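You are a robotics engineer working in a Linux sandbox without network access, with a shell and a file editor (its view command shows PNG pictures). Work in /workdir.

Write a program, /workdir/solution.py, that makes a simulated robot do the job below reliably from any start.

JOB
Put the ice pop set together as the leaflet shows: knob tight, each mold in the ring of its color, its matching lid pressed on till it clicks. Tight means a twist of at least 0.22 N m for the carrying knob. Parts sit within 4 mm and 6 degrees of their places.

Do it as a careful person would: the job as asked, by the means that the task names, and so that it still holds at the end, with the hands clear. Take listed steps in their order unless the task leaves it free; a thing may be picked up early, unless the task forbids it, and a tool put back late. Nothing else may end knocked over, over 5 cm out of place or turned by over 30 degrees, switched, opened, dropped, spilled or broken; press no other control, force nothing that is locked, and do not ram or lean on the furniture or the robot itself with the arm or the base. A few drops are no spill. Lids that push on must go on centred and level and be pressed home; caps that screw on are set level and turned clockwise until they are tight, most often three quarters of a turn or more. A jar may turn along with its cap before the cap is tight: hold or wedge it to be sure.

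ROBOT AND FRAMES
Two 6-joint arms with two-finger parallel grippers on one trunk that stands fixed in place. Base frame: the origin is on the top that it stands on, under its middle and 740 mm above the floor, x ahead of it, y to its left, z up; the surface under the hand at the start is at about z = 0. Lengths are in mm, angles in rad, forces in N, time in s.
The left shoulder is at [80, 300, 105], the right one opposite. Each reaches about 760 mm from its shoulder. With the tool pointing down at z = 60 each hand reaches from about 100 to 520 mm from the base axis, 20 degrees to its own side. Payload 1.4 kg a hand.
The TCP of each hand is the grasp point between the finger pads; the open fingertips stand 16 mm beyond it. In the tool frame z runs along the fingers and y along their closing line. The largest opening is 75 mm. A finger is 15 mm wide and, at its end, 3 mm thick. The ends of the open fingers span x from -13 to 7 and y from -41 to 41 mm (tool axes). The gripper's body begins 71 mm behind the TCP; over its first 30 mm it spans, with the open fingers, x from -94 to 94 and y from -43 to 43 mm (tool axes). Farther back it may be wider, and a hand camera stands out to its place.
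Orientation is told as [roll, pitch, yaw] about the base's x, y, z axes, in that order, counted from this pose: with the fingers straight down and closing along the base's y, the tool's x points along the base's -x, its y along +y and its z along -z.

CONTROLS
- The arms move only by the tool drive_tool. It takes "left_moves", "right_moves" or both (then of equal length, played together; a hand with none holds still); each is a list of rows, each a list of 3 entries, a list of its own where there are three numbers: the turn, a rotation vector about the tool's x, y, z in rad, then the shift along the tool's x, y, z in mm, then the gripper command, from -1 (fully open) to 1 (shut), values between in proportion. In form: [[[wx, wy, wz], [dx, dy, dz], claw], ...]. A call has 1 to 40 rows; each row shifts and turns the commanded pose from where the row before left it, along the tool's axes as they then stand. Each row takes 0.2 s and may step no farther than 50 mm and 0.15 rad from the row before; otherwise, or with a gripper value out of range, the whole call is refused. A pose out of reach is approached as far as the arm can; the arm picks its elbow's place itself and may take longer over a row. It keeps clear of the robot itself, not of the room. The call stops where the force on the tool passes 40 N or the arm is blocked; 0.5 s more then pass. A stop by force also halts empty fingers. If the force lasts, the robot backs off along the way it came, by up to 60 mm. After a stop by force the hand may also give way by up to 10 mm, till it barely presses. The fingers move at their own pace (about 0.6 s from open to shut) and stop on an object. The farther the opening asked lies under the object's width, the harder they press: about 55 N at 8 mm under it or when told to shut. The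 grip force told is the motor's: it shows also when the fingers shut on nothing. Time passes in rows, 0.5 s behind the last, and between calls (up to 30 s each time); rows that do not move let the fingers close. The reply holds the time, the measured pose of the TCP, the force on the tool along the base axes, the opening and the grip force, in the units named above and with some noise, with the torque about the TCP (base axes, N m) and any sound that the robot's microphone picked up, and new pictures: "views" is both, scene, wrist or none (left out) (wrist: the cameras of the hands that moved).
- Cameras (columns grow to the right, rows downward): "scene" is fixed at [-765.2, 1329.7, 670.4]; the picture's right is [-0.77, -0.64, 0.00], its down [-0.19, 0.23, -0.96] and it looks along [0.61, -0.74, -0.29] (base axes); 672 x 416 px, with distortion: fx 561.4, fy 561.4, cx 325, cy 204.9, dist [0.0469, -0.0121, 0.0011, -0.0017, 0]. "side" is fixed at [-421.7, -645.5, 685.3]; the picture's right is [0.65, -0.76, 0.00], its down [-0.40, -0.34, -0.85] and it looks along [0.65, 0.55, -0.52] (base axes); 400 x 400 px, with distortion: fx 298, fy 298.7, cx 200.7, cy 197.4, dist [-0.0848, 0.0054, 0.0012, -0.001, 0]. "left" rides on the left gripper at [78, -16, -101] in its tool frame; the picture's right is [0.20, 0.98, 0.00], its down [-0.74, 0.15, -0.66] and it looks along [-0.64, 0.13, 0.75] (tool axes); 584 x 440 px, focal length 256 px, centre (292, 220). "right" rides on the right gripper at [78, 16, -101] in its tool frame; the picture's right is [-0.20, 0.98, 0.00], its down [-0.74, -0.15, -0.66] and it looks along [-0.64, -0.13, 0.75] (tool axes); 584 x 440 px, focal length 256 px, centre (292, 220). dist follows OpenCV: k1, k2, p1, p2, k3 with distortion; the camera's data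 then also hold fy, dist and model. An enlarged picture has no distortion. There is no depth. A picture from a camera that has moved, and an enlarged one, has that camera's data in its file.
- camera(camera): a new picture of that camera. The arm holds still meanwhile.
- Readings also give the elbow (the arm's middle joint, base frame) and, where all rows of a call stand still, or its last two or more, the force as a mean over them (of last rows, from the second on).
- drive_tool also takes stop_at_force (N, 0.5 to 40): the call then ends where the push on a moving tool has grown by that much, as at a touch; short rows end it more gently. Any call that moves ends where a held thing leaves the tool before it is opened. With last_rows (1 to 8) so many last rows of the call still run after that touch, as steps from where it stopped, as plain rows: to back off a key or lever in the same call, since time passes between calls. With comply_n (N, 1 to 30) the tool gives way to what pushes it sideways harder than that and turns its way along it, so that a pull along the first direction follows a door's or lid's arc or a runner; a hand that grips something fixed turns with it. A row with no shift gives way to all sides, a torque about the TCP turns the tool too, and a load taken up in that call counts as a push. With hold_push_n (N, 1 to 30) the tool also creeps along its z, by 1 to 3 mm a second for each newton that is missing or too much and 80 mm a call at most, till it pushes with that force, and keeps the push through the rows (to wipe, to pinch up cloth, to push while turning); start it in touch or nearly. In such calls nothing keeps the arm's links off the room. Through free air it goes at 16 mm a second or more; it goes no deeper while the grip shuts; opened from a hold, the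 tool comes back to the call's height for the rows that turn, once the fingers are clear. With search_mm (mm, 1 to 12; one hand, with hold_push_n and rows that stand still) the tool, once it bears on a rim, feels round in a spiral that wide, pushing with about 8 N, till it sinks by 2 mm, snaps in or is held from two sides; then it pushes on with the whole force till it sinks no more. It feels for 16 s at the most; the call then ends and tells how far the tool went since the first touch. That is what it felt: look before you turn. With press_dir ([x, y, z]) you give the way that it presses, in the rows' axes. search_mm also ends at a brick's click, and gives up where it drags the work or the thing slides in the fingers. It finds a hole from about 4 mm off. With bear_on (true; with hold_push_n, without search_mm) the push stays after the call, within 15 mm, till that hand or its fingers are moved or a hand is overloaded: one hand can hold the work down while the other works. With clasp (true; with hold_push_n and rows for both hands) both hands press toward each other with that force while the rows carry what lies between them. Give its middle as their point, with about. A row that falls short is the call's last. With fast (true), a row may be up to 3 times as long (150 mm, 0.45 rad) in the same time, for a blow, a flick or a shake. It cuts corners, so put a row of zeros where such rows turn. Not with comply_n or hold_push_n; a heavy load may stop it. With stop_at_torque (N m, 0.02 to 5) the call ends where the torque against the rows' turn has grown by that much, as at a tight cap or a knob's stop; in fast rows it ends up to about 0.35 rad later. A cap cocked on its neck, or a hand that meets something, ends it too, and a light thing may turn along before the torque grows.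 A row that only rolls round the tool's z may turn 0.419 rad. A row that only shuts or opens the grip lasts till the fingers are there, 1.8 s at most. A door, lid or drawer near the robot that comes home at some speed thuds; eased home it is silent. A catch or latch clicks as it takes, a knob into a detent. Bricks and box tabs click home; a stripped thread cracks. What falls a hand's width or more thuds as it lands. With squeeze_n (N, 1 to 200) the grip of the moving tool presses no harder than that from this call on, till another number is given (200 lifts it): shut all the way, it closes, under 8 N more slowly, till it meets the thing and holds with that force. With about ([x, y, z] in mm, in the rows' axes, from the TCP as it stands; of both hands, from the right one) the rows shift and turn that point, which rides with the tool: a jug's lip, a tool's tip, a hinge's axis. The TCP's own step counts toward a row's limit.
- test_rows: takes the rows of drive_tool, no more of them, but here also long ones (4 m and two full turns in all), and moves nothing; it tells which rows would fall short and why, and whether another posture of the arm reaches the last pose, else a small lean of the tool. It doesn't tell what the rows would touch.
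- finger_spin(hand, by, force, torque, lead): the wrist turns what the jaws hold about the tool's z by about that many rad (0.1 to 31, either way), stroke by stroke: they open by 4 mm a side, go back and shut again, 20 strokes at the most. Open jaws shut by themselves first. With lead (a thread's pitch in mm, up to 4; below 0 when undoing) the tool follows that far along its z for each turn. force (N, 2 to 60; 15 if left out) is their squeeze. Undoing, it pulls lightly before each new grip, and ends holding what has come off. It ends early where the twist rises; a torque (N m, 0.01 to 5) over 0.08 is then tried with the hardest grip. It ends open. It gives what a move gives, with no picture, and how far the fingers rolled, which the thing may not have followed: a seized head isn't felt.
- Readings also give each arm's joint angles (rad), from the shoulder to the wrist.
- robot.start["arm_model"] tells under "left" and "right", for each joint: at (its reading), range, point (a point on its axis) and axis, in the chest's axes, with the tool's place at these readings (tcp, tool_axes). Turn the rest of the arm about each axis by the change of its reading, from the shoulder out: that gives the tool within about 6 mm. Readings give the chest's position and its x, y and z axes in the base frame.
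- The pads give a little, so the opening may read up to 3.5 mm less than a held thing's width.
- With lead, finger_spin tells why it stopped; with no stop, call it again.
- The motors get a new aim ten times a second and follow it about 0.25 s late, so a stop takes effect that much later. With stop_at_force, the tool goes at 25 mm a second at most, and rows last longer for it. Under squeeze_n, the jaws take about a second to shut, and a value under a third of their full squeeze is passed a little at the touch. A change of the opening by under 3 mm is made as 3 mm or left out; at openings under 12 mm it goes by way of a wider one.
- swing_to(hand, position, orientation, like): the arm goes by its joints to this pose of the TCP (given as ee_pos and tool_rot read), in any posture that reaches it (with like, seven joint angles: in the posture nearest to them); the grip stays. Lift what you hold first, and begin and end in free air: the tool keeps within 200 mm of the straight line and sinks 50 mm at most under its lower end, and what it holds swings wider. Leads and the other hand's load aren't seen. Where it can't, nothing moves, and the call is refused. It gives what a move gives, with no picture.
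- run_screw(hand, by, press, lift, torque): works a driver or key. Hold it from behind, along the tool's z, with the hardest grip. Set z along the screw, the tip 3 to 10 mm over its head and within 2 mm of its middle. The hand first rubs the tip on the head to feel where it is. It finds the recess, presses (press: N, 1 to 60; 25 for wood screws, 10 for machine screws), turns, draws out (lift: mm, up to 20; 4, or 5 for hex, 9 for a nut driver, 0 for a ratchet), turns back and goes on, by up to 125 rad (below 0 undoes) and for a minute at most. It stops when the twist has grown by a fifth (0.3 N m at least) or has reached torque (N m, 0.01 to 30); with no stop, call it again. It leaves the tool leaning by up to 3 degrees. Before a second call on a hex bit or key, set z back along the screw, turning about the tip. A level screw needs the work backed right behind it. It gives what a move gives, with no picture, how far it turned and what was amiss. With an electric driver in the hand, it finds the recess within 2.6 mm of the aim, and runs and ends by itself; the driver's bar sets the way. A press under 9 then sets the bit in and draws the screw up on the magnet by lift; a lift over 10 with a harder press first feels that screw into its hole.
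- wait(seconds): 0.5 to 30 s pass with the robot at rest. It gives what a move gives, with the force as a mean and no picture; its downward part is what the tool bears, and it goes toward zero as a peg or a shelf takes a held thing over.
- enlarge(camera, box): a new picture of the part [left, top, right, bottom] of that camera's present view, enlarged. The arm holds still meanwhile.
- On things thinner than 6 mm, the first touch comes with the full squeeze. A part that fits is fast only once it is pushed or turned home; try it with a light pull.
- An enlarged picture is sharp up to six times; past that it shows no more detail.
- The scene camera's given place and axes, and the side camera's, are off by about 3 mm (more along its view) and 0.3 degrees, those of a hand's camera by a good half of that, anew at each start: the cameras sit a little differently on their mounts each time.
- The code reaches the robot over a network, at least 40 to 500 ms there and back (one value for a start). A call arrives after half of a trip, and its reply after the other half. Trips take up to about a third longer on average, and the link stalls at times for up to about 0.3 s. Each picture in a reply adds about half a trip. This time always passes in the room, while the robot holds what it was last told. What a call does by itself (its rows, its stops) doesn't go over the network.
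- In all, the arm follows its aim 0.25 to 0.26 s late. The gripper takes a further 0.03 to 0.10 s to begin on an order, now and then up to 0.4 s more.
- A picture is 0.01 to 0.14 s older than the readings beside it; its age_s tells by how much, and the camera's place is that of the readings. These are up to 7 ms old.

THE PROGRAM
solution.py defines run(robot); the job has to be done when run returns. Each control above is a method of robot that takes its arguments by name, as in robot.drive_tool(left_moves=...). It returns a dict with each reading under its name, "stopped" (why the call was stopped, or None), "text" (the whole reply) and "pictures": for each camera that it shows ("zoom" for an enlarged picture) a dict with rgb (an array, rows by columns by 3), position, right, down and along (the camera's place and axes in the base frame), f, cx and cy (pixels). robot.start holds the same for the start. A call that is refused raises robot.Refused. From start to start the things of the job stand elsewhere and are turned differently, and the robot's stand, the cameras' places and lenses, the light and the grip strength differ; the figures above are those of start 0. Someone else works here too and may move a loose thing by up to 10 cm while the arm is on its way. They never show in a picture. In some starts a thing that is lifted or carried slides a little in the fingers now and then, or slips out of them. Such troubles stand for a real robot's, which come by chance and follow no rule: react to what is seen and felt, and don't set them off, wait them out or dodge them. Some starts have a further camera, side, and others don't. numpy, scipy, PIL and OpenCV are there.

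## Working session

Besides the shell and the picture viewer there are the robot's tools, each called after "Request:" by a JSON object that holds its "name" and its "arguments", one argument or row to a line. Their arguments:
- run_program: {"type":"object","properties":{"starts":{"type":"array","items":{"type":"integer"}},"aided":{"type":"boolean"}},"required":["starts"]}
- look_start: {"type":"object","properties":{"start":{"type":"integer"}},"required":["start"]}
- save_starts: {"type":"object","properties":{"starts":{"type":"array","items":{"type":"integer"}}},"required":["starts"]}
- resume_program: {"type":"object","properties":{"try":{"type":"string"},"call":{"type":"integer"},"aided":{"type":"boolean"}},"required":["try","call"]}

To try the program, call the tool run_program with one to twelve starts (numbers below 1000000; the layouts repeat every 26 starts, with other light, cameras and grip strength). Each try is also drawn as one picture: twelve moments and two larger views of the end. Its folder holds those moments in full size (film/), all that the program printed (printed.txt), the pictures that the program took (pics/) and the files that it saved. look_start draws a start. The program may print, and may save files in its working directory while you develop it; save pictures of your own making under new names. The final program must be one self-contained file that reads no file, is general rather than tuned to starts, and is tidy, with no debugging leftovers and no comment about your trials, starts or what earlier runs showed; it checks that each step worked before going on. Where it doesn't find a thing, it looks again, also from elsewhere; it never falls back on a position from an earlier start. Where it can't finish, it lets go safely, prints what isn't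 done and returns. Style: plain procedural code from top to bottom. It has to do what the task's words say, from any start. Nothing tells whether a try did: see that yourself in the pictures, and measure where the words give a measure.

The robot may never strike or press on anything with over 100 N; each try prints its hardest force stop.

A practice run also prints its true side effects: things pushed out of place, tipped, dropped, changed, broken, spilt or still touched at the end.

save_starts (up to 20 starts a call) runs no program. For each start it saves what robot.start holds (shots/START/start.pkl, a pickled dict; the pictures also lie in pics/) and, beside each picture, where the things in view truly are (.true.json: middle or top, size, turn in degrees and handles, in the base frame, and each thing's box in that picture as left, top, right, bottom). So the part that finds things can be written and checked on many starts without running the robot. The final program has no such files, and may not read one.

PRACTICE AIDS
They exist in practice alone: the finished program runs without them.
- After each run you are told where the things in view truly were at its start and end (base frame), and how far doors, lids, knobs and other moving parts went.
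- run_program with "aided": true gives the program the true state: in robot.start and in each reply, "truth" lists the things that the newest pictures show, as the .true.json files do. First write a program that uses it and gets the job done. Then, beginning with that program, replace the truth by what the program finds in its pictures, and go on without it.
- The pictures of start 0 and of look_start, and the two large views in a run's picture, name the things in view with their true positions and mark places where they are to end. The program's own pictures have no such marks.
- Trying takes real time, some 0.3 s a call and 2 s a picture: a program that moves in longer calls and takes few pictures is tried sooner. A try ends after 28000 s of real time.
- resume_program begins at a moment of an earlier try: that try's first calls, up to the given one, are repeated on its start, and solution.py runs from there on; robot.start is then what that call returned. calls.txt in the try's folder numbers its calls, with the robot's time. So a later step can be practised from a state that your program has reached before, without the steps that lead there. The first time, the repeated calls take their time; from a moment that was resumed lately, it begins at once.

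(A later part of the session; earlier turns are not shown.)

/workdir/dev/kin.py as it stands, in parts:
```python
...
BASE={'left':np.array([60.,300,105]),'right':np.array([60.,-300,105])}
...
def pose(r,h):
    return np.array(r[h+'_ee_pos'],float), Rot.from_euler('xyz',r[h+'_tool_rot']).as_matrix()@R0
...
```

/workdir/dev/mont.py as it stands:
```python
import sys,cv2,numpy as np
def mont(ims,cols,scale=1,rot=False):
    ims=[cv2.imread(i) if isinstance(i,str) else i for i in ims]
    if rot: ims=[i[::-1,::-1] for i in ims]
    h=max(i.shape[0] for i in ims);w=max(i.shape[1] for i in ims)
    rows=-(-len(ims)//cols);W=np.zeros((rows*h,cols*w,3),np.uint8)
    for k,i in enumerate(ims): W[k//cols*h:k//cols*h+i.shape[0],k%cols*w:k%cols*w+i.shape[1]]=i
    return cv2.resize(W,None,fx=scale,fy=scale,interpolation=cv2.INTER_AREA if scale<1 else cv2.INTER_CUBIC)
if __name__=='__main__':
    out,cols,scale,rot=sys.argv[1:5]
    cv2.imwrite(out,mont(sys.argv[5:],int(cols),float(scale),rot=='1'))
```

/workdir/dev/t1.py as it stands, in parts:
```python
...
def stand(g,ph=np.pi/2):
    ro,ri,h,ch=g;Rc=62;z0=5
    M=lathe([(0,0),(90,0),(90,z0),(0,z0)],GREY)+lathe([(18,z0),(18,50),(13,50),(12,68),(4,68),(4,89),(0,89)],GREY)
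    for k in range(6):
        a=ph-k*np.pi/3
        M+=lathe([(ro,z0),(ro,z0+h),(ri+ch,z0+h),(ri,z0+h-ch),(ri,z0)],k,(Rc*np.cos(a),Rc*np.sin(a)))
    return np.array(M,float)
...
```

View /workdir/v/m.png

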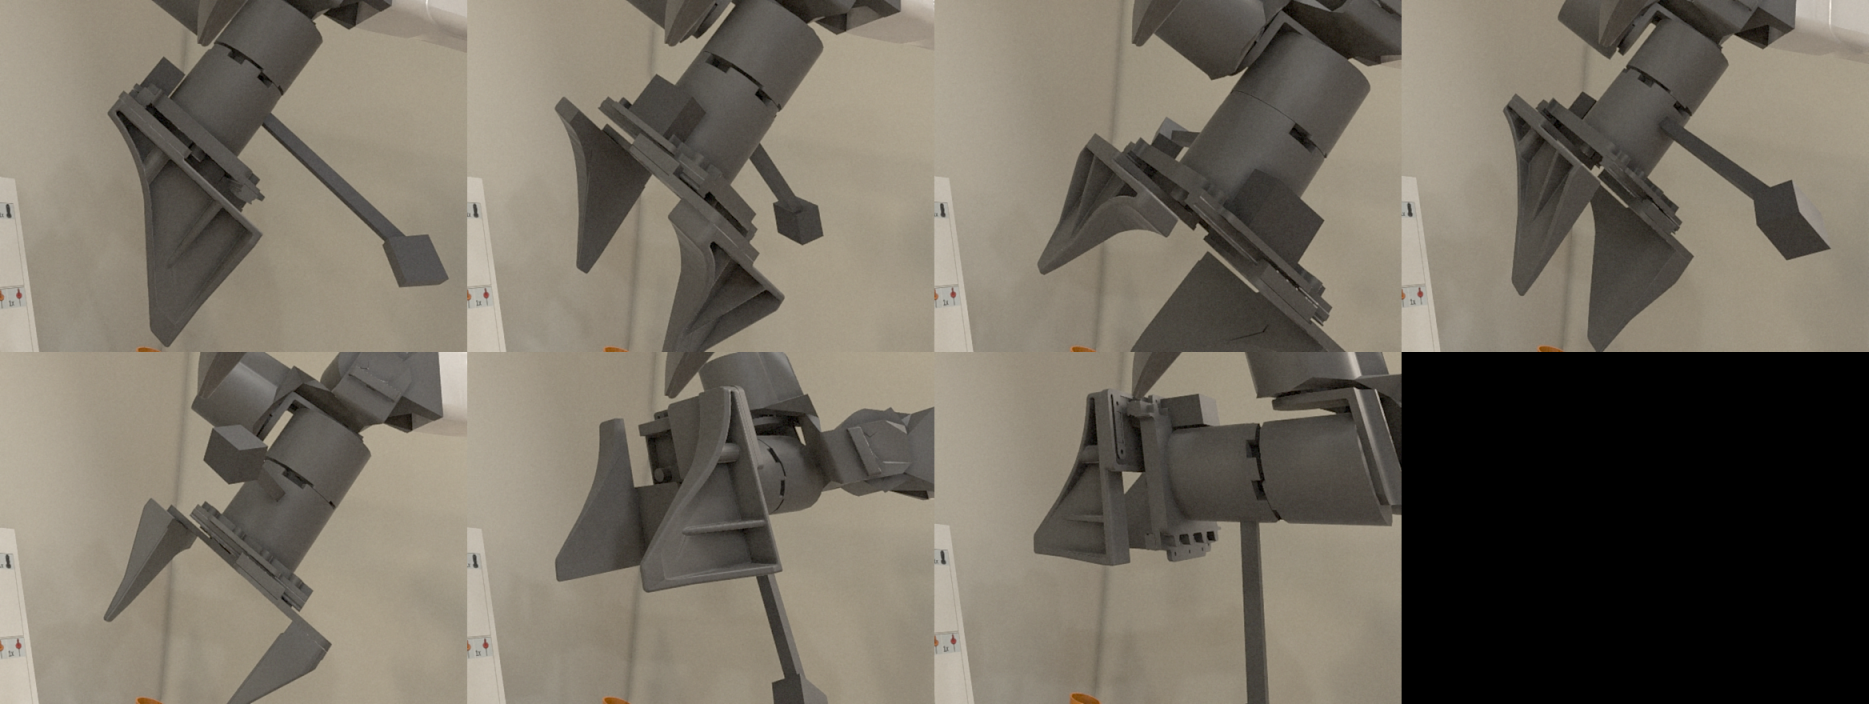

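```bash
cd /workdir
mkdir -p src; cat > src/p1_geometry.py <<'E'
"""Puts the ice pop set together: carrier, knob, molds and lids, in the leaflet's order.

Lengths are in mm, angles in rad. Poses are 4 x 4 matrices in the base frame; the z axis of
a part is its own axis, pointing up once the part is in its place.
"""
import cv2
import numpy as np
from scipy.spatial import ConvexHull
from scipy.spatial.transform import Rotation

HANDS = ('left', 'right')
COLORS = ('red', 'orange', 'yellow', 'green', 'blue', 'purple')
UP = np.array([0.0, 0.0, 1.0])

world = {}  # the robot, its newest readings and the filter that calibrates the arms
arms = {}  # by hand: command, grip, load, friction
things = {}  # by name: kind, shape, pose and the way it rests


# ---------------------------------------------------------------- poses

def unit(v):
    v = np.asarray(v, float)
    return v / (np.linalg.norm(v, axis=-1, keepdims=True) + 1e-12)


def shift(x, y=None, z=None):
    """Pure shift by a vector or by three numbers; arrays give arrays of poses."""
    v = np.asarray(x, float) if y is None else np.stack(np.broadcast_arrays(x, y, z), -1)
    T = np.tile(np.eye(4), v.shape[:-1] + (1, 1))
    T[..., :3, 3] = v
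    return T


def turn(axis, angle):
    """Pure turn about 'x', 'y' or 'z'; an array of angles gives an array of poses."""
    i, j = {'x': (1, 2), 'y': (2, 0), 'z': (0, 1)}[axis]
    T = np.tile(np.eye(4), np.shape(angle) + (1, 1))
    T[..., i, i] = T[..., j, j] = np.cos(angle)
    T[..., j, i] = np.sin(angle)
    T[..., i, j] = -np.sin(angle)
    return T


def inverse(T):
    return np.linalg.inv(T)


def apply(T, points):
    """Points (n x 3) carried by one pose or by each of several."""
    return np.asarray(points, float) @ np.swapaxes(T[..., :3, :3], -1, -2) + T[..., None, :3, 3]


def nudge(T, step):
    """The pose shifted by step[:3] and turned about its own origin by step[3:], in base axes."""
    out = T.copy()
    out[..., :3, :3] = cv2.Rodrigues(np.array(step[3:], float))[0] @ T[..., :3, :3]
    out[..., :3, 3] += step[:3]
    return out


def gap(T, to):
    """The nudge that takes one pose to another."""
    return np.r_[to[:3, 3] - T[:3, 3], Rotation.from_matrix(to[:3, :3] @ T[:3, :3].T).as_rotvec()]


def angle_between(u, v):
    return np.arccos(np.clip(unit(u) @ unit(v), -1, 1))


def aligned(T, axis):
    """The pose turned the shortest way about its origin till its z lies along the axis."""
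    about = np.cross(T[:3, 2], axis) + 1e-9 * T[:3, 0]
    return nudge(T, np.r_[0, 0, 0, unit(about) * angle_between(T[:3, 2], axis)])


def azimuth(v):
    return np.arctan2(v[..., 1], v[..., 0])


def grid(*axes):
    """All combinations of the given values, as one flat array for each."""
    return [a.ravel() for a in np.meshgrid(*axes, indexing='ij')]


# ---------------------------------------------------------------- the arms

DOWN = np.diag([-1.0, 1.0, -1.0, 1.0])  # the tool at zero roll, pitch and yaw
SHOULDER, UPPER_ARM, FOREARM, WRIST, TOOL = 20.0, 264.0, (245.0, 60.0), 74.0, (44.0, 0.0, 166.3)
LOWER = np.array([-2.58, -1.536, 0.035, -1.536, -1.536, -2.059])
UPPER = np.array([2.58, 2.059, 3.054, 1.536, 1.536, 2.059])


def chain(q):
    """Frames of the six joints and of the tool, from the foot of the arm, for joint angles q."""
    q = np.asarray(q, float)
    frames = [turn('z', q[..., 0])]
    frames.append(frames[-1] @ shift(SHOULDER, 0, 0) @ turn('y', q[..., 1]))
    frames.append(frames[-1] @ shift(0, 0, UPPER_ARM) @ turn('y', q[..., 2] - np.pi / 2))
    frames.append(frames[-1] @ shift(FOREARM[0], 0, FOREARM[1]) @ turn('y', q[..., 3] - np.pi / 2))
    frames.append(frames[-1] @ shift(0, 0, -WRIST) @ turn('x', q[..., 4]))
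    frames.append(frames[-1] @ turn('z', q[..., 5]))
    frames.append(frames[-1] @ DOWN @ shift(TOOL))
    return np.stack(frames, -3)


def joint_axes(frames):
    return np.stack([frames[..., j, :3, k] for j, k in enumerate((2, 1, 1, 1, 0, 2))], -2)


def solve(T):
    """Joint angles for tool poses given from the foot of the arm; NaN where out of reach."""
    wrist = (T @ shift(-np.array(TOOL)))[..., :3, 3]
    yaw = azimuth(wrist)
    M = turn('z', -yaw) @ T @ DOWN
    pitch = np.arctan2(M[..., 0, 2], M[..., 2, 2])
    r = np.hypot(wrist[..., 0], wrist[..., 1]) - SHOULDER + WRIST * np.sin(pitch)
    z = wrist[..., 2] + WRIST * np.cos(pitch)
    d = np.hypot(r, z)
    cosine = (UPPER_ARM ** 2 + d * d - np.dot(FOREARM, FOREARM)) / (2 * UPPER_ARM * d)
    lean = np.arctan2(r, z) - np.arccos(np.where(np.abs(cosine) < 0.995, cosine, np.nan))
    fore = np.arctan2(UPPER_ARM * np.cos(lean) - z, r - UPPER_ARM * np.sin(lean))
    fore = fore + np.arctan2(FOREARM[1], FOREARM[0])
    return np.stack([yaw, lean, fore - lean + np.pi / 2, pitch - fore + np.pi / 2,
                     np.arcsin(np.clip(-M[..., 1, 2], -1, 1)),
                     np.arctan2(M[..., 1, 0], M[..., 1, 1])], -1)


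def weight_torques(frames):
    """Torque (N m) of the arm's own weight about each joint."""
    at = frames[..., :3, 3]
    roll = at[..., 5, :] + 70 * frames[..., 6, :3, 2] + 10 * frames[..., 6, :3, 0]
    middles = [(at[..., j, :] + at[..., j + 1, :]) / 2 for j in (1, 2, 3)] + [at[..., 4, :], roll]
    axes = joint_axes(frames)
    torque = np.zeros(axes.shape[:-1])
    for last, (kg, middle) in enumerate(zip((1.47, 0.98, 0.47, 0.4, 0.7), middles), 2):
        lever = middle[..., None, :] - at[..., :last, :]
        torque[..., :last] += 9.81e-3 * kg * np.cross(axes[..., :last, :], lever)[..., 2] * -1
    return torque


def twists(axes, points, pivot):
    """Shift of the pivot and turn (6 x n) for unit turns about the axes through the points."""
    return np.c_[np.cross(axes, pivot - points), axes].T


# ---------------------------------------------------------------- calibration

# The readings come from the motors, so a Kalman filter learns from the pictures how each arm
# truly lies: joint offsets, give under its weight, place of its foot, place of its camera,
# and a small remainder that holds only near the present posture. The things' poses are in it too.
OFFSET, GIVE, FOOT, MOUNT, REMAINDER = (slice(6 * i, 6 * i + 6) for i in range(5))
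PER_ARM = 30
ERROR_MEAN = np.r_[np.zeros(6), np.radians([0, 0.05, 0.04, 0.22, 0.85, 2.3]),
                   0, 0, -3, 0, -0.012, 0, np.zeros(12)]
ERROR_SPREAD = np.r_[np.radians([1, 1, 1.2, 2.5, 2, 1.5, 0.001, 0.05, 0.07, 0.15, 0.3, 0.8]),
                     8, 5, 4, 0.007, 0.007, 0.005, 2, 2, 2.5, 0.003, 0.003, 0.003,
                     0.6, 0.6, 0.6, 0.0025, 0.0025, 0.0025]


def errors(hand):
    return world['errors'][HANDS.index(hand)]


def foot(hand):
    return nudge(arms[hand]['foot'], errors(hand)[FOOT])


def joint_error(hand, q):
    return errors(hand)[OFFSET] + errors(hand)[GIVE] * weight_torques(chain(q))


def true_frames(hand, q):
    """Where the joints and the tool truly are when the motors read q."""
    frames = foot(hand) @ chain(q + joint_error(hand, q))
    frames[..., 6, :, :] = nudge(frames[..., 6, :, :], errors(hand)[REMAINDER])
    return frames


def true_tool(hand, q=None):
    return true_frames(hand, arms[hand]['q'] if q is None else q)[..., 6, :, :]


def joints_for(hand, T):
    """Motor readings that truly put the tool at these poses."""
    q = solve(inverse(foot(hand)) @ nudge(T, -errors(hand)[REMAINDER]))
    return q - joint_error(hand, q - errors(hand)[OFFSET])


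def slack(q):
    """How far the joints stay from their ends; negative where out of reach."""
    return np.nan_to_num(np.minimum(q - LOWER, UPPER - q).min(-1), nan=-1.0)


def camera_pose(view):
    hand = view['hand']
    return true_tool(hand, view['q']) @ nudge(view['mount'], errors(hand)[MOUNT])


def sensitivity(view, pivot, name=None):
    """How the filter's unknowns move a thing, about the pivot, relative to the view's camera."""
    hand = view['hand']
    frames = true_frames(hand, view['q'])
    tool = frames[6]
    joints = twists(joint_axes(frames), frames[:6, :3, 3], pivot)
    blocks = [joints, joints * weight_torques(frames)]
    for axes, point in ((np.eye(3), foot(hand)), (tool[:3, :3].T, view['pose']), (np.eye(3), tool)):
        blocks += [np.r_[axes.T, np.zeros((3, 3))], twists(axes, point[:3, 3], pivot)]
    H = np.zeros((6, len(world['spread'])))
    first = PER_ARM * HANDS.index(hand)
    H[:, first:first + PER_ARM] = -np.hstack(blocks)
    if name:
        H[:, things[name]['slot']] = np.eye(6)
    return H


def forget_remainder(hand):
    """The farther the arm has moved since its last picture, the less of the remainder holds."""
    arm = arms[hand]
    keep = 0.97 * np.exp(-np.sum((arm['q'] - arm['q_seen']) ** 2) / 0.3)
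    arm['q_seen'] = arm['q']
    rows = PER_ARM * HANDS.index(hand) + np.arange(PER_ARM)[REMAINDER]
    P = world['spread']
    errors(hand)[REMAINDER] *= keep
    P[rows] *= keep
    P[:, rows] *= keep
    P[rows, rows] += (1 - keep ** 2) * ERROR_SPREAD[REMAINDER] ** 2


def assume(name, pose, spread):
    """Start afresh on a thing's pose, with the given standard deviations."""
    slot, P = things[name]['slot'], world['spread']
    things[name]['pose'] = pose
    P[slot] = 0
    P[:, slot] = 0
    P[slot, slot] = np.diag(np.square(spread))


def learn(view, name, fit):
    """Take a fitted pose into the filter."""
    P, thing = world['spread'], things[name]
    H = sensitivity(view, thing['pose'][:3, 3], name)
    gain = P @ H.T @ np.linalg.solve(np.eye(6) + fit['weight'] @ H @ P @ H.T, fit['weight'])
    step = gain @ gap(thing['pose'], fit['measured'])
    P -= gain @ H @ P
    P[:] = (P + P.T) / 2
    world['errors'] += step[:2 * PER_ARM].reshape(2, PER_ARM)
    for other in things.values():
        if other['pose'] is not None:
            other['pose'] = nudge(other['pose'], step[other['slot']])
    view['pose'] = camera_pose(view)


E
cat > src/p2_shapes.py <<'E'
# ---------------------------------------------------------------- shapes

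WHITE, BLACK, PLAIN = 6, 7, 8  # paints after the six colors; the outline of PLAIN isn't used
RING_CIRCLE = 62.0
PLATE_TOP, CARRIER_SEAT, STUD_TOP = 5.0, 52.0, 89.0
MOLD_HEIGHT, LID_SHOULDER = 95.0, 57.0


def ring_place(i):
    """Place of the ring of the i-th color on the stand."""
    return turn('z', -i * np.pi / 3) @ shift(RING_CIRCLE, 0, 0)


def lathe(profile, paint, at=(0, 0)):
    """Faces (x, y, r0, z0, r1, z1, paint) of a profile of (r, z) points turned about an axis."""
    return [(at[0], at[1], *a, *b, paint) for a, b in zip(profile, profile[1:])]


def faces_of(kind, paint):
    if kind == 'stand':
        faces = lathe([(0, 0), (90, 0), (90, PLATE_TOP), (18, PLATE_TOP), (18, CARRIER_SEAT),
                       (13, CARRIER_SEAT), (12, 69), (4, 69), (4, STUD_TOP), (0, STUD_TOP)], PLAIN)
        ring = [(22.3, 0), (22.3, 6.9), (18.2, 6.9), (16.05, 4.75), (16.05, 0)]
        for i in range(6):
            faces += lathe([(r, z + PLATE_TOP) for r, z in ring], i, ring_place(i)[:2, 3])
    elif kind == 'carrier':
        faces = lathe([(19, 4.9), (19, 18), (12.5, 18), (12.5, 0), (39, 0), (39, 4.9)], PLAIN)
        faces += lathe([(39, 4.9), (19, 4.9)], WHITE)
        for i in range(6):
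            at = ring_place(i)[:2, 3]
            faces += lathe([(19.6, 4), (19.6, 0), (25.6, 0), (25.6, 5)], PLAIN, at)
            faces += lathe([(25.6, 5), (20.6, 5), (19.6, 4)], WHITE, at)
    elif kind == 'knob':
        faces = lathe([(0, 0), (18, 0), (18, 3.8), (11.8, 3.8), (11.8, 20), (13.7, 28.7),
                       (13.7, 58), (11.7, 60), (0, 60)], BLACK)
    elif kind == 'mold':
        faces = lathe([(0, 0), (13, 0), (14.25, 1.2), (19.5, MOLD_HEIGHT), (17.5, MOLD_HEIGHT),
                       (12.5, 3), (0, 3)], paint)
    else:
        faces = lathe([(0, 0), (2.2, 0), (3.7, 3), (3.7, 50)], WHITE)
        faces += lathe([(3.7, 50), (15.3, 50), (16.6, 52), (16.6, LID_SHOULDER), (22.8, LID_SHOULDER),
                        (23.8, 60.3), (6.4, 60.3), (8, 92.5), (5.9, 96), (0, 96)], paint)
    return np.array(faces, float)


# Room that a thing takes, as drums (r, z0, z1) about its axis.
DRUMS = {'stand': [(90, 0, 12), (18, 0, 69), (4, 0, STUD_TOP)],
         'carrier': [(87, 0, 5), (19, 0, 18)],
         'knob': [(18, 0, 4), (13.7, 0, 60)],
         'mold': [(16.3, 0, 35), (18, 35, 65), (19.5, 65, MOLD_HEIGHT)],
         'lid': [(3.7, 0, 50), (16.6, 50, 57), (23.8, 57, 60.3), (8, 60, 96)]}

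# Sections (z, x0, x1, thickness) of a finger, in tool axes.
FINGER = np.array([(16, -6, 2, 3), (0, -15, 5, 6), (-25, -32, 6, 14), (-45, -50, 7, 21), (-70, -90, 8, 30)], float)


def finger_corners(side, opening):
    return np.array([(x, side * (opening / 2 + y), z) for z, x0, x1, thick in FINGER
                     for x in (x0, x1) for y in (0, thick)])


E
cat > dev/build.py <<'E'
import glob
src=''.join(open(f).read() for f in sorted(glob.glob('/workdir/src/p*.py')))
open('/workdir/dev/lib.py','w').write(src.rstrip()+'\n')
E
python3 dev/build.py
cat > dev/t6.py <<'E'
import sys,pickle;sys.path.insert(0,'/workdir/dev')
from lib import *
import kin,fit0
from mont import mont
np.set_printoptions(precision=2,suppress=True,linewidth=200)
V=[v for v in pickle.load(open('dev/cal.pkl','rb')) if v['st']==int(sys.argv[1])]
world['errors']=np.tile(ERROR_MEAN,(2,1));world['spread']=np.diag(np.r_[ERROR_SPREAD,ERROR_SPREAD,np.ones(6)]**2)
for h in HANDS: arms[h]=dict(foot=shift(kin.BASE[h]),q=np.zeros(6),q_seen=np.zeros(6))
things['stand']=dict(slot=slice(60,66))
assume('stand',shift(347,-70,0),[30,30,.3,.001,.001,.2])
def T4(R,t): T=np.eye(4);T[:3,:3]=R;T[:3,3]=t;return T
def mkview(h,r,cam):
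    Tr=T4(*kin.pose(r,h)[::-1]);q=solve(inverse(arms[h]['foot'])@Tr);arms[h]['q']=q
    view=dict(hand=h,q=q,mount=inverse(Tr)@T4(cam['R'],cam['t']));return view
for k,v in enumerate(V):
    h=v['h'];view=mkview(h,v['r'],v['cam']);forget_remainder(h);view['pose']=camera_pose(view)
    G=view['pose']@inverse(T4(v['cam']['R'],v['cam']['t']));meas=G@T4(v['R'],v['t'])
    B=np.kron(np.eye(2),G[:3,:3]);W=B@np.linalg.inv(np.linalg.inv(v['F']['H'])*.5+np.diag([.3**2]*3+[.001**2]*3))@B.T
    d=gap(things['stand']['pose'],meas)
    if k%26 in(0,1,2,3,4,8,12,20,25): print(h,d[:3],np.degrees(d[3:]))
    learn(view,'stand',dict(weight=W,measured=meas))
print(things['stand']['pose'][:3,3],world['errors']*np.where(ERROR_SPREAD<.5,57.3,1))
q=np.array([.3,.2,1.4,1.2,.2,.5]);print(joints_for('left',true_tool('left',q))-q)
pickle.dump((world['errors'],world['spread'],things['stand']['pose']),open(f'dev/err{sys.argv[1]}.pkl','wb'))
E
python3 dev/t6.py 12;python3 dev/t6.py 13
```

```text
right [-6.68  7.22  7.15] [ 1.76  1.65 -0.32]
right [ 1.51 -0.57 -0.53] [ 0.07  0.02 -0.29]
right [ 1.68 -4.1   0.66] [-0.56 -0.13 -0.19]
right [ 0.83 -1.01 -0.39] [ 0.11  0.11 -0.27]
right [ 0.97 -1.99 -1.29] [-0.01  0.09 -0.39]
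right [-0.79  1.25  0.2 ] [0.04 0.11 0.19]
right [ 0.5  -0.44  0.11] [ 0.12 -0.06 -0.13]
right [-0.18 -0.57  0.19] [ 0.02  0.13 -0.1 ]
right [ 0.35 -0.31  0.09] [ 0.01 -0.04 -0.14]
left [-4.05 13.38 -2.7 ] [1.33 0.83 1.05]
left [ 0.46 -1.57  3.62] [-0.2  -0.38  0.15]
left [-1.31  0.61 -0.35] [-0.11  0.14  0.04]
left [-0.09 -0.43 -0.07] [-0.02 -0.2   0.15]
left [ 0.93 -0.67 -0.14] [-0.03 -0.22  0.06]
left [ 0.25 -0.21  0.18] [-0.16 -0.03 -0.03]
left [-0.79 -0.59 -0.31] [-0.   -0.06 -0.13]
left [ 0.33  0.73 -0.14] [-0.08  0.05  0.12]
left [-1.   -0.87 -0.  ] [-0.12 -0.09 -0.12]
[349.31 -73.46   0.03] [[ 0.01 -0.07 -0.12 -0.94 -1.35 -0.43 -0.    0.05  0.04  0.26  0.84  1.99  1.51 -0.9  -5.74  0.26 -0.75  0.   -1.89 -0.78  0.07 -0.12  0.02  0.02  0.51  0.31  0.01  0.07 -0.01  0.11]
 [ 0.27 -0.45  0.41 -1.22 -1.94  0.79 -0.    0.05  0.06  0.23  0.83  2.42 -1.68  1.   -4.78 -0.   -0.5   0.02 -0.82 -1.63  1.45  0.03 -0.17  0.01 -0.07  0.07 -0.03 -0.01  0.02  0.1 ]]
[ 0. -0.  0.  0. -0. -0.]
right [ -6.82  -3.41 -11.7 ] [ 0.32  3.75 -1.84]
right [ 0.28 -3.53 -1.13] [-0.33 -0.29 -0.26]
right [ 7.07 -1.83  4.22] [ 0.09 -0.45 -0.22]
right [ 0.56 -0.97  0.07] [-0.11  0.12 -0.24]
right [-0.07 -0.03  0.13] [-0.05  0.21 -0.3 ]
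right [-1.23  0.49 -0.08] [0.1  0.11 0.17]
right [ 0.78 -0.86  0.15] [ 0.02 -0.02 -0.09]
right [-0.13 -0.13  0.07] [ 0.    0.12 -0.08]
right [ 0.31 -0.8  -0.14] [-0.05 -0.11 -0.17]
left [-2.33 -5.38  2.31] [ 0.12 -2.38 -0.85]
left [ 0.68 -2.58  4.85] [-0.45 -0.36  0.14]
left [ 1.22  1.5  -0.68] [-0.18 -0.06  0.18]
left [ 0.71 -0.13  0.37] [-0.15 -0.14  0.09]
left [ 1.04 -0.17 -0.02] [ 0.08 -0.24  0.12]
left [ 0.31 -0.04 -0.01] [-0.07 -0.08  0.02]
left [-0.66 -0.88 -0.53] [ 0.07 -0.01 -0.12]
left [0.55 0.17 0.31] [-0.11  0.03  0.1 ]
left [-1.03 -0.84  0.2 ] [-0.03 -0.1  -0.14]
[348.35 -68.52   0.01] [[ 0.96 -0.27  0.62  1.21 -1.66  0.42 -0.    0.05  0.07  0.27  0.9   2.13  7.35 -0.2  -4.11  0.31 -0.59  0.08 -0.52 -1.36 -2.15 -0.12  0.11  0.02  0.53  0.41 -0.08  0.04  0.    0.13]
 [ 0.47  0.06  0.15 -3.03  0.09  2.43 -0.    0.04  0.05  0.22  0.9   2.25 -7.45  0.15 -3.   -0.12 -0.75  0.04  1.8   0.27 -4.17  0.04 -0.14 -0.03  0.01  0.27  0.05  0.03  0.03  0.12]]
[ 0. -0.  0.  0. -0. -0.]
```

```bash
cd /workdir && ls && ls src dev runs && cat src/p1_geometry.py
```

```text
dev
pics
plotlay.py
runs
shots
showtruth.py
solution.py
src
start0
v
dev:
__pycache__
build.py
cal.pkl
err12.pkl
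err13.pkl
fit0.py
geo.py
kin.py
lib.py
mont.py
t1.py
t2.py
t3.py
t4.py
t5.py
t6.py
util.py

runs:
003_start2
004_start0
005_start0
006_start12
007_start12
008_start12
008_start13
009_start12
010_start12

src:
p1_geometry.py
p2_shapes.py
"""Puts the ice pop set together: carrier, knob, molds and lids, in the leaflet's order.

Lengths are in mm, angles in rad. Poses are 4 x 4 matrices in the base frame; the z axis of
a part is its own axis, pointing up once the part is in its place.
"""
import cv2
import numpy as np
from scipy.spatial import ConvexHull
from scipy.spatial.transform import Rotation

HANDS = ('left', 'right')
COLORS = ('red', 'orange', 'yellow', 'green', 'blue', 'purple')
UP = np.array([0.0, 0.0, 1.0])

world = {}  # the robot, its newest readings and the filter that calibrates the arms
arms = {}  # by hand: command, grip, load, friction
things = {}  # by name: kind, shape, pose and the way it rests


# ---------------------------------------------------------------- poses

def unit(v):
    v = np.asarray(v, float)
    return v / (np.linalg.norm(v, axis=-1, keepdims=True) + 1e-12)


def shift(x, y=None, z=None):
    """Pure shift by a vector or by three numbers; arrays give arrays of poses."""
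    v = np.asarray(x, float) if y is None else np.stack(np.broadcast_arrays(x, y, z), -1)
    T = np.tile(np.eye(4), v.shape[:-1] + (1, 1))
    T[..., :3, 3] = v
    return T


def turn(axis, angle):
    """Pure turn about 'x', 'y' or 'z'; an array of angles gives an array of poses."""
    i, j = {'x': (1, 2), 'y': (2, 0), 'z': (0, 1)}[axis]
    T = np.tile(np.eye(4), np.shape(angle) + (1, 1))
    T[..., i, i] = T[..., j, j] = np.cos(angle)
    T[..., j, i] = np.sin(angle)
    T[..., i, j] = -np.sin(angle)
    return T


def inverse(T):
    return np.linalg.inv(T)


def apply(T, points):
    """Points (n x 3) carried by one pose or by each of several."""
    return np.asarray(points, float) @ np.swapaxes(T[..., :3, :3], -1, -2) + T[..., None, :3, 3]


def nudge(T, step):
    """The pose shifted by step[:3] and turned about its own origin by step[3:], in base axes."""
    out = T.copy()
    out[..., :3, :3] = cv2.Rodrigues(np.array(step[3:], float))[0] @ T[..., :3, :3]
    out[..., :3, 3] += step[:3]
    return out


def gap(T, to):
    """The nudge that takes one pose to another."""
    return np.r_[to[:3, 3] - T[:3, 3], Rotation.from_matrix(to[:3, :3] @ T[:3, :3].T).as_rotvec()]


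def angle_between(u, v):
    return np.arccos(np.clip(unit(u) @ unit(v), -1, 1))


def aligned(T, axis):
    """The pose turned the shortest way about its origin till its z lies along the axis."""
    about = np.cross(T[:3, 2], axis) + 1e-9 * T[:3, 0]
    return nudge(T, np.r_[0, 0, 0, unit(about) * angle_between(T[:3, 2], axis)])


def azimuth(v):
    return np.arctan2(v[..., 1], v[..., 0])


def grid(*axes):
    """All combinations of the given values, as one flat array for each."""
    return [a.ravel() for a in np.meshgrid(*axes, indexing='ij')]


# ---------------------------------------------------------------- the arms

DOWN = np.diag([-1.0, 1.0, -1.0, 1.0])  # the tool at zero roll, pitch and yaw
SHOULDER, UPPER_ARM, FOREARM, WRIST, TOOL = 20.0, 264.0, (245.0, 60.0), 74.0, (44.0, 0.0, 166.3)
LOWER = np.array([-2.58, -1.536, 0.035, -1.536, -1.536, -2.059])
UPPER = np.array([2.58, 2.059, 3.054, 1.536, 1.536, 2.059])


def chain(q):
    """Frames of the six joints and of the tool, from the foot of the arm, for joint angles q."""
    q = np.asarray(q, float)
    frames = [turn('z', q[..., 0])]
    frames.append(frames[-1] @ shift(SHOULDER, 0, 0) @ turn('y', q[..., 1]))
    frames.append(frames[-1] @ shift(0, 0, UPPER_ARM) @ turn('y', q[..., 2] - np.pi / 2))
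    frames.append(frames[-1] @ shift(FOREARM[0], 0, FOREARM[1]) @ turn('y', q[..., 3] - np.pi / 2))
    frames.append(frames[-1] @ shift(0, 0, -WRIST) @ turn('x', q[..., 4]))
    frames.append(frames[-1] @ turn('z', q[..., 5]))
    frames.append(frames[-1] @ DOWN @ shift(TOOL))
    return np.stack(frames, -3)


def joint_axes(frames):
    return np.stack([frames[..., j, :3, k] for j, k in enumerate((2, 1, 1, 1, 0, 2))], -2)


def solve(T):
    """Joint angles for tool poses given from the foot of the arm; NaN where out of reach."""
    wrist = (T @ shift(-np.array(TOOL)))[..., :3, 3]
    yaw = azimuth(wrist)
    M = turn('z', -yaw) @ T @ DOWN
    pitch = np.arctan2(M[..., 0, 2], M[..., 2, 2])
    r = np.hypot(wrist[..., 0], wrist[..., 1]) - SHOULDER + WRIST * np.sin(pitch)
    z = wrist[..., 2] + WRIST * np.cos(pitch)
    d = np.hypot(r, z)
    cosine = (UPPER_ARM ** 2 + d * d - np.dot(FOREARM, FOREARM)) / (2 * UPPER_ARM * d)
    lean = np.arctan2(r, z) - np.arccos(np.where(np.abs(cosine) < 0.995, cosine, np.nan))
    fore = np.arctan2(UPPER_ARM * np.cos(lean) - z, r - UPPER_ARM * np.sin(lean))
    fore = fore + np.arctan2(FOREARM[1], FOREARM[0])
    return np.stack([yaw, lean, fore - lean + np.pi / 2, pitch - fore + np.pi / 2,
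                     np.arcsin(np.clip(-M[..., 1, 2], -1, 1)),
                     np.arctan2(M[..., 1, 0], M[..., 1, 1])], -1)


def weight_torques(frames):
    """Torque (N m) of the arm's own weight about each joint."""
    at = frames[..., :3, 3]
    roll = at[..., 5, :] + 70 * frames[..., 6, :3, 2] + 10 * frames[..., 6, :3, 0]
    middles = [(at[..., j, :] + at[..., j + 1, :]) / 2 for j in (1, 2, 3)] + [at[..., 4, :], roll]
    axes = joint_axes(frames)
    torque = np.zeros(axes.shape[:-1])
    for last, (kg, middle) in enumerate(zip((1.47, 0.98, 0.47, 0.4, 0.7), middles), 2):
        lever = middle[..., None, :] - at[..., :last, :]
        torque[..., :last] += 9.81e-3 * kg * np.cross(axes[..., :last, :], lever)[..., 2] * -1
    return torque


def twists(axes, points, pivot):
    """Shift of the pivot and turn (6 x n) for unit turns about the axes through the points."""
    return np.c_[np.cross(axes, pivot - points), axes].T


# ---------------------------------------------------------------- calibration

# The readings come from the motors, so a Kalman filter learns from the pictures how each arm
# truly lies: joint offsets, give under its weight, place of its foot, place of its camera,
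# and a small remainder that holds only near the present posture. The things' poses are in it too.
OFFSET, GIVE, FOOT, MOUNT, REMAINDER = (slice(6 * i, 6 * i + 6) for i in range(5))
PER_ARM = 30
ERROR_MEAN = np.r_[np.zeros(6), np.radians([0, 0.05, 0.04, 0.22, 0.85, 2.3]),
                   0, 0, -3, 0, -0.012, 0, np.zeros(12)]
ERROR_SPREAD = np.r_[np.radians([1, 1, 1.2, 2.5, 2, 1.5, 0.001, 0.05, 0.07, 0.15, 0.3, 0.8]),
                     8, 5, 4, 0.007, 0.007, 0.005, 2, 2, 2.5, 0.003, 0.003, 0.003,
                     0.6, 0.6, 0.6, 0.0025, 0.0025, 0.0025]


def errors(hand):
    return world['errors'][HANDS.index(hand)]


def foot(hand):
    return nudge(arms[hand]['foot'], errors(hand)[FOOT])


def joint_error(hand, q):
    return errors(hand)[OFFSET] + errors(hand)[GIVE] * weight_torques(chain(q))


def true_frames(hand, q):
    """Where the joints and the tool truly are when the motors read q."""
    frames = foot(hand) @ chain(q + joint_error(hand, q))
    frames[..., 6, :, :] = nudge(frames[..., 6, :, :], errors(hand)[REMAINDER])
    return frames


def true_tool(hand, q=None):
    return true_frames(hand, arms[hand]['q'] if q is None else q)[..., 6, :, :]


def joints_for(hand, T):
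    """Motor readings that truly put the tool at these poses."""
    q = solve(inverse(foot(hand)) @ nudge(T, -errors(hand)[REMAINDER]))
    return q - joint_error(hand, q - errors(hand)[OFFSET])


def slack(q):
    """How far the joints stay from their ends; negative where out of reach."""
    return np.nan_to_num(np.minimum(q - LOWER, UPPER - q).min(-1), nan=-1.0)


def camera_pose(view):
    hand = view['hand']
    return true_tool(hand, view['q']) @ nudge(view['mount'], errors(hand)[MOUNT])


def sensitivity(view, pivot, name=None):
    """How the filter's unknowns move a thing, about the pivot, relative to the view's camera."""
    hand = view['hand']
    frames = true_frames(hand, view['q'])
    tool = frames[6]
    joints = twists(joint_axes(frames), frames[:6, :3, 3], pivot)
    blocks = [joints, joints * weight_torques(frames)]
    for axes, point in ((np.eye(3), foot(hand)), (tool[:3, :3].T, view['pose']), (np.eye(3), tool)):
        blocks += [np.r_[axes.T, np.zeros((3, 3))], twists(axes, point[:3, 3], pivot)]
    H = np.zeros((6, len(world['spread'])))
    first = PER_ARM * HANDS.index(hand)
    H[:, first:first + PER_ARM] = -np.hstack(blocks)
    if name:
        H[:, things[name]['slot']] = np.eye(6)
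    return H


def forget_remainder(hand):
    """The farther the arm has moved since its last picture, the less of the remainder holds."""
    arm = arms[hand]
    keep = 0.97 * np.exp(-np.sum((arm['q'] - arm['q_seen']) ** 2) / 0.3)
    arm['q_seen'] = arm['q']
    rows = PER_ARM * HANDS.index(hand) + np.arange(PER_ARM)[REMAINDER]
    P = world['spread']
    errors(hand)[REMAINDER] *= keep
    P[rows] *= keep
    P[:, rows] *= keep
    P[rows, rows] += (1 - keep ** 2) * ERROR_SPREAD[REMAINDER] ** 2


def assume(name, pose, spread):
    """Start afresh on a thing's pose, with the given standard deviations."""
    slot, P = things[name]['slot'], world['spread']
    things[name]['pose'] = pose
    P[slot] = 0
    P[:, slot] = 0
    P[slot, slot] = np.diag(np.square(spread))


def learn(view, name, fit):
    """Take a fitted pose into the filter."""
    P, thing = world['spread'], things[name]
    H = sensitivity(view, thing['pose'][:3, 3], name)
    gain = P @ H.T @ np.linalg.solve(np.eye(6) + fit['weight'] @ H @ P @ H.T, fit['weight'])
    step = gain @ gap(thing['pose'], fit['measured'])
    P -= gain @ H @ P
    P[:] = (P + P.T) / 2
    world['errors'] += step[:2 * PER_ARM].reshape(2, PER_ARM)
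    for other in things.values():
        if other['pose'] is not None:
            other['pose'] = nudge(other['pose'], step[other['slot']])
    view['pose'] = camera_pose(view)
```

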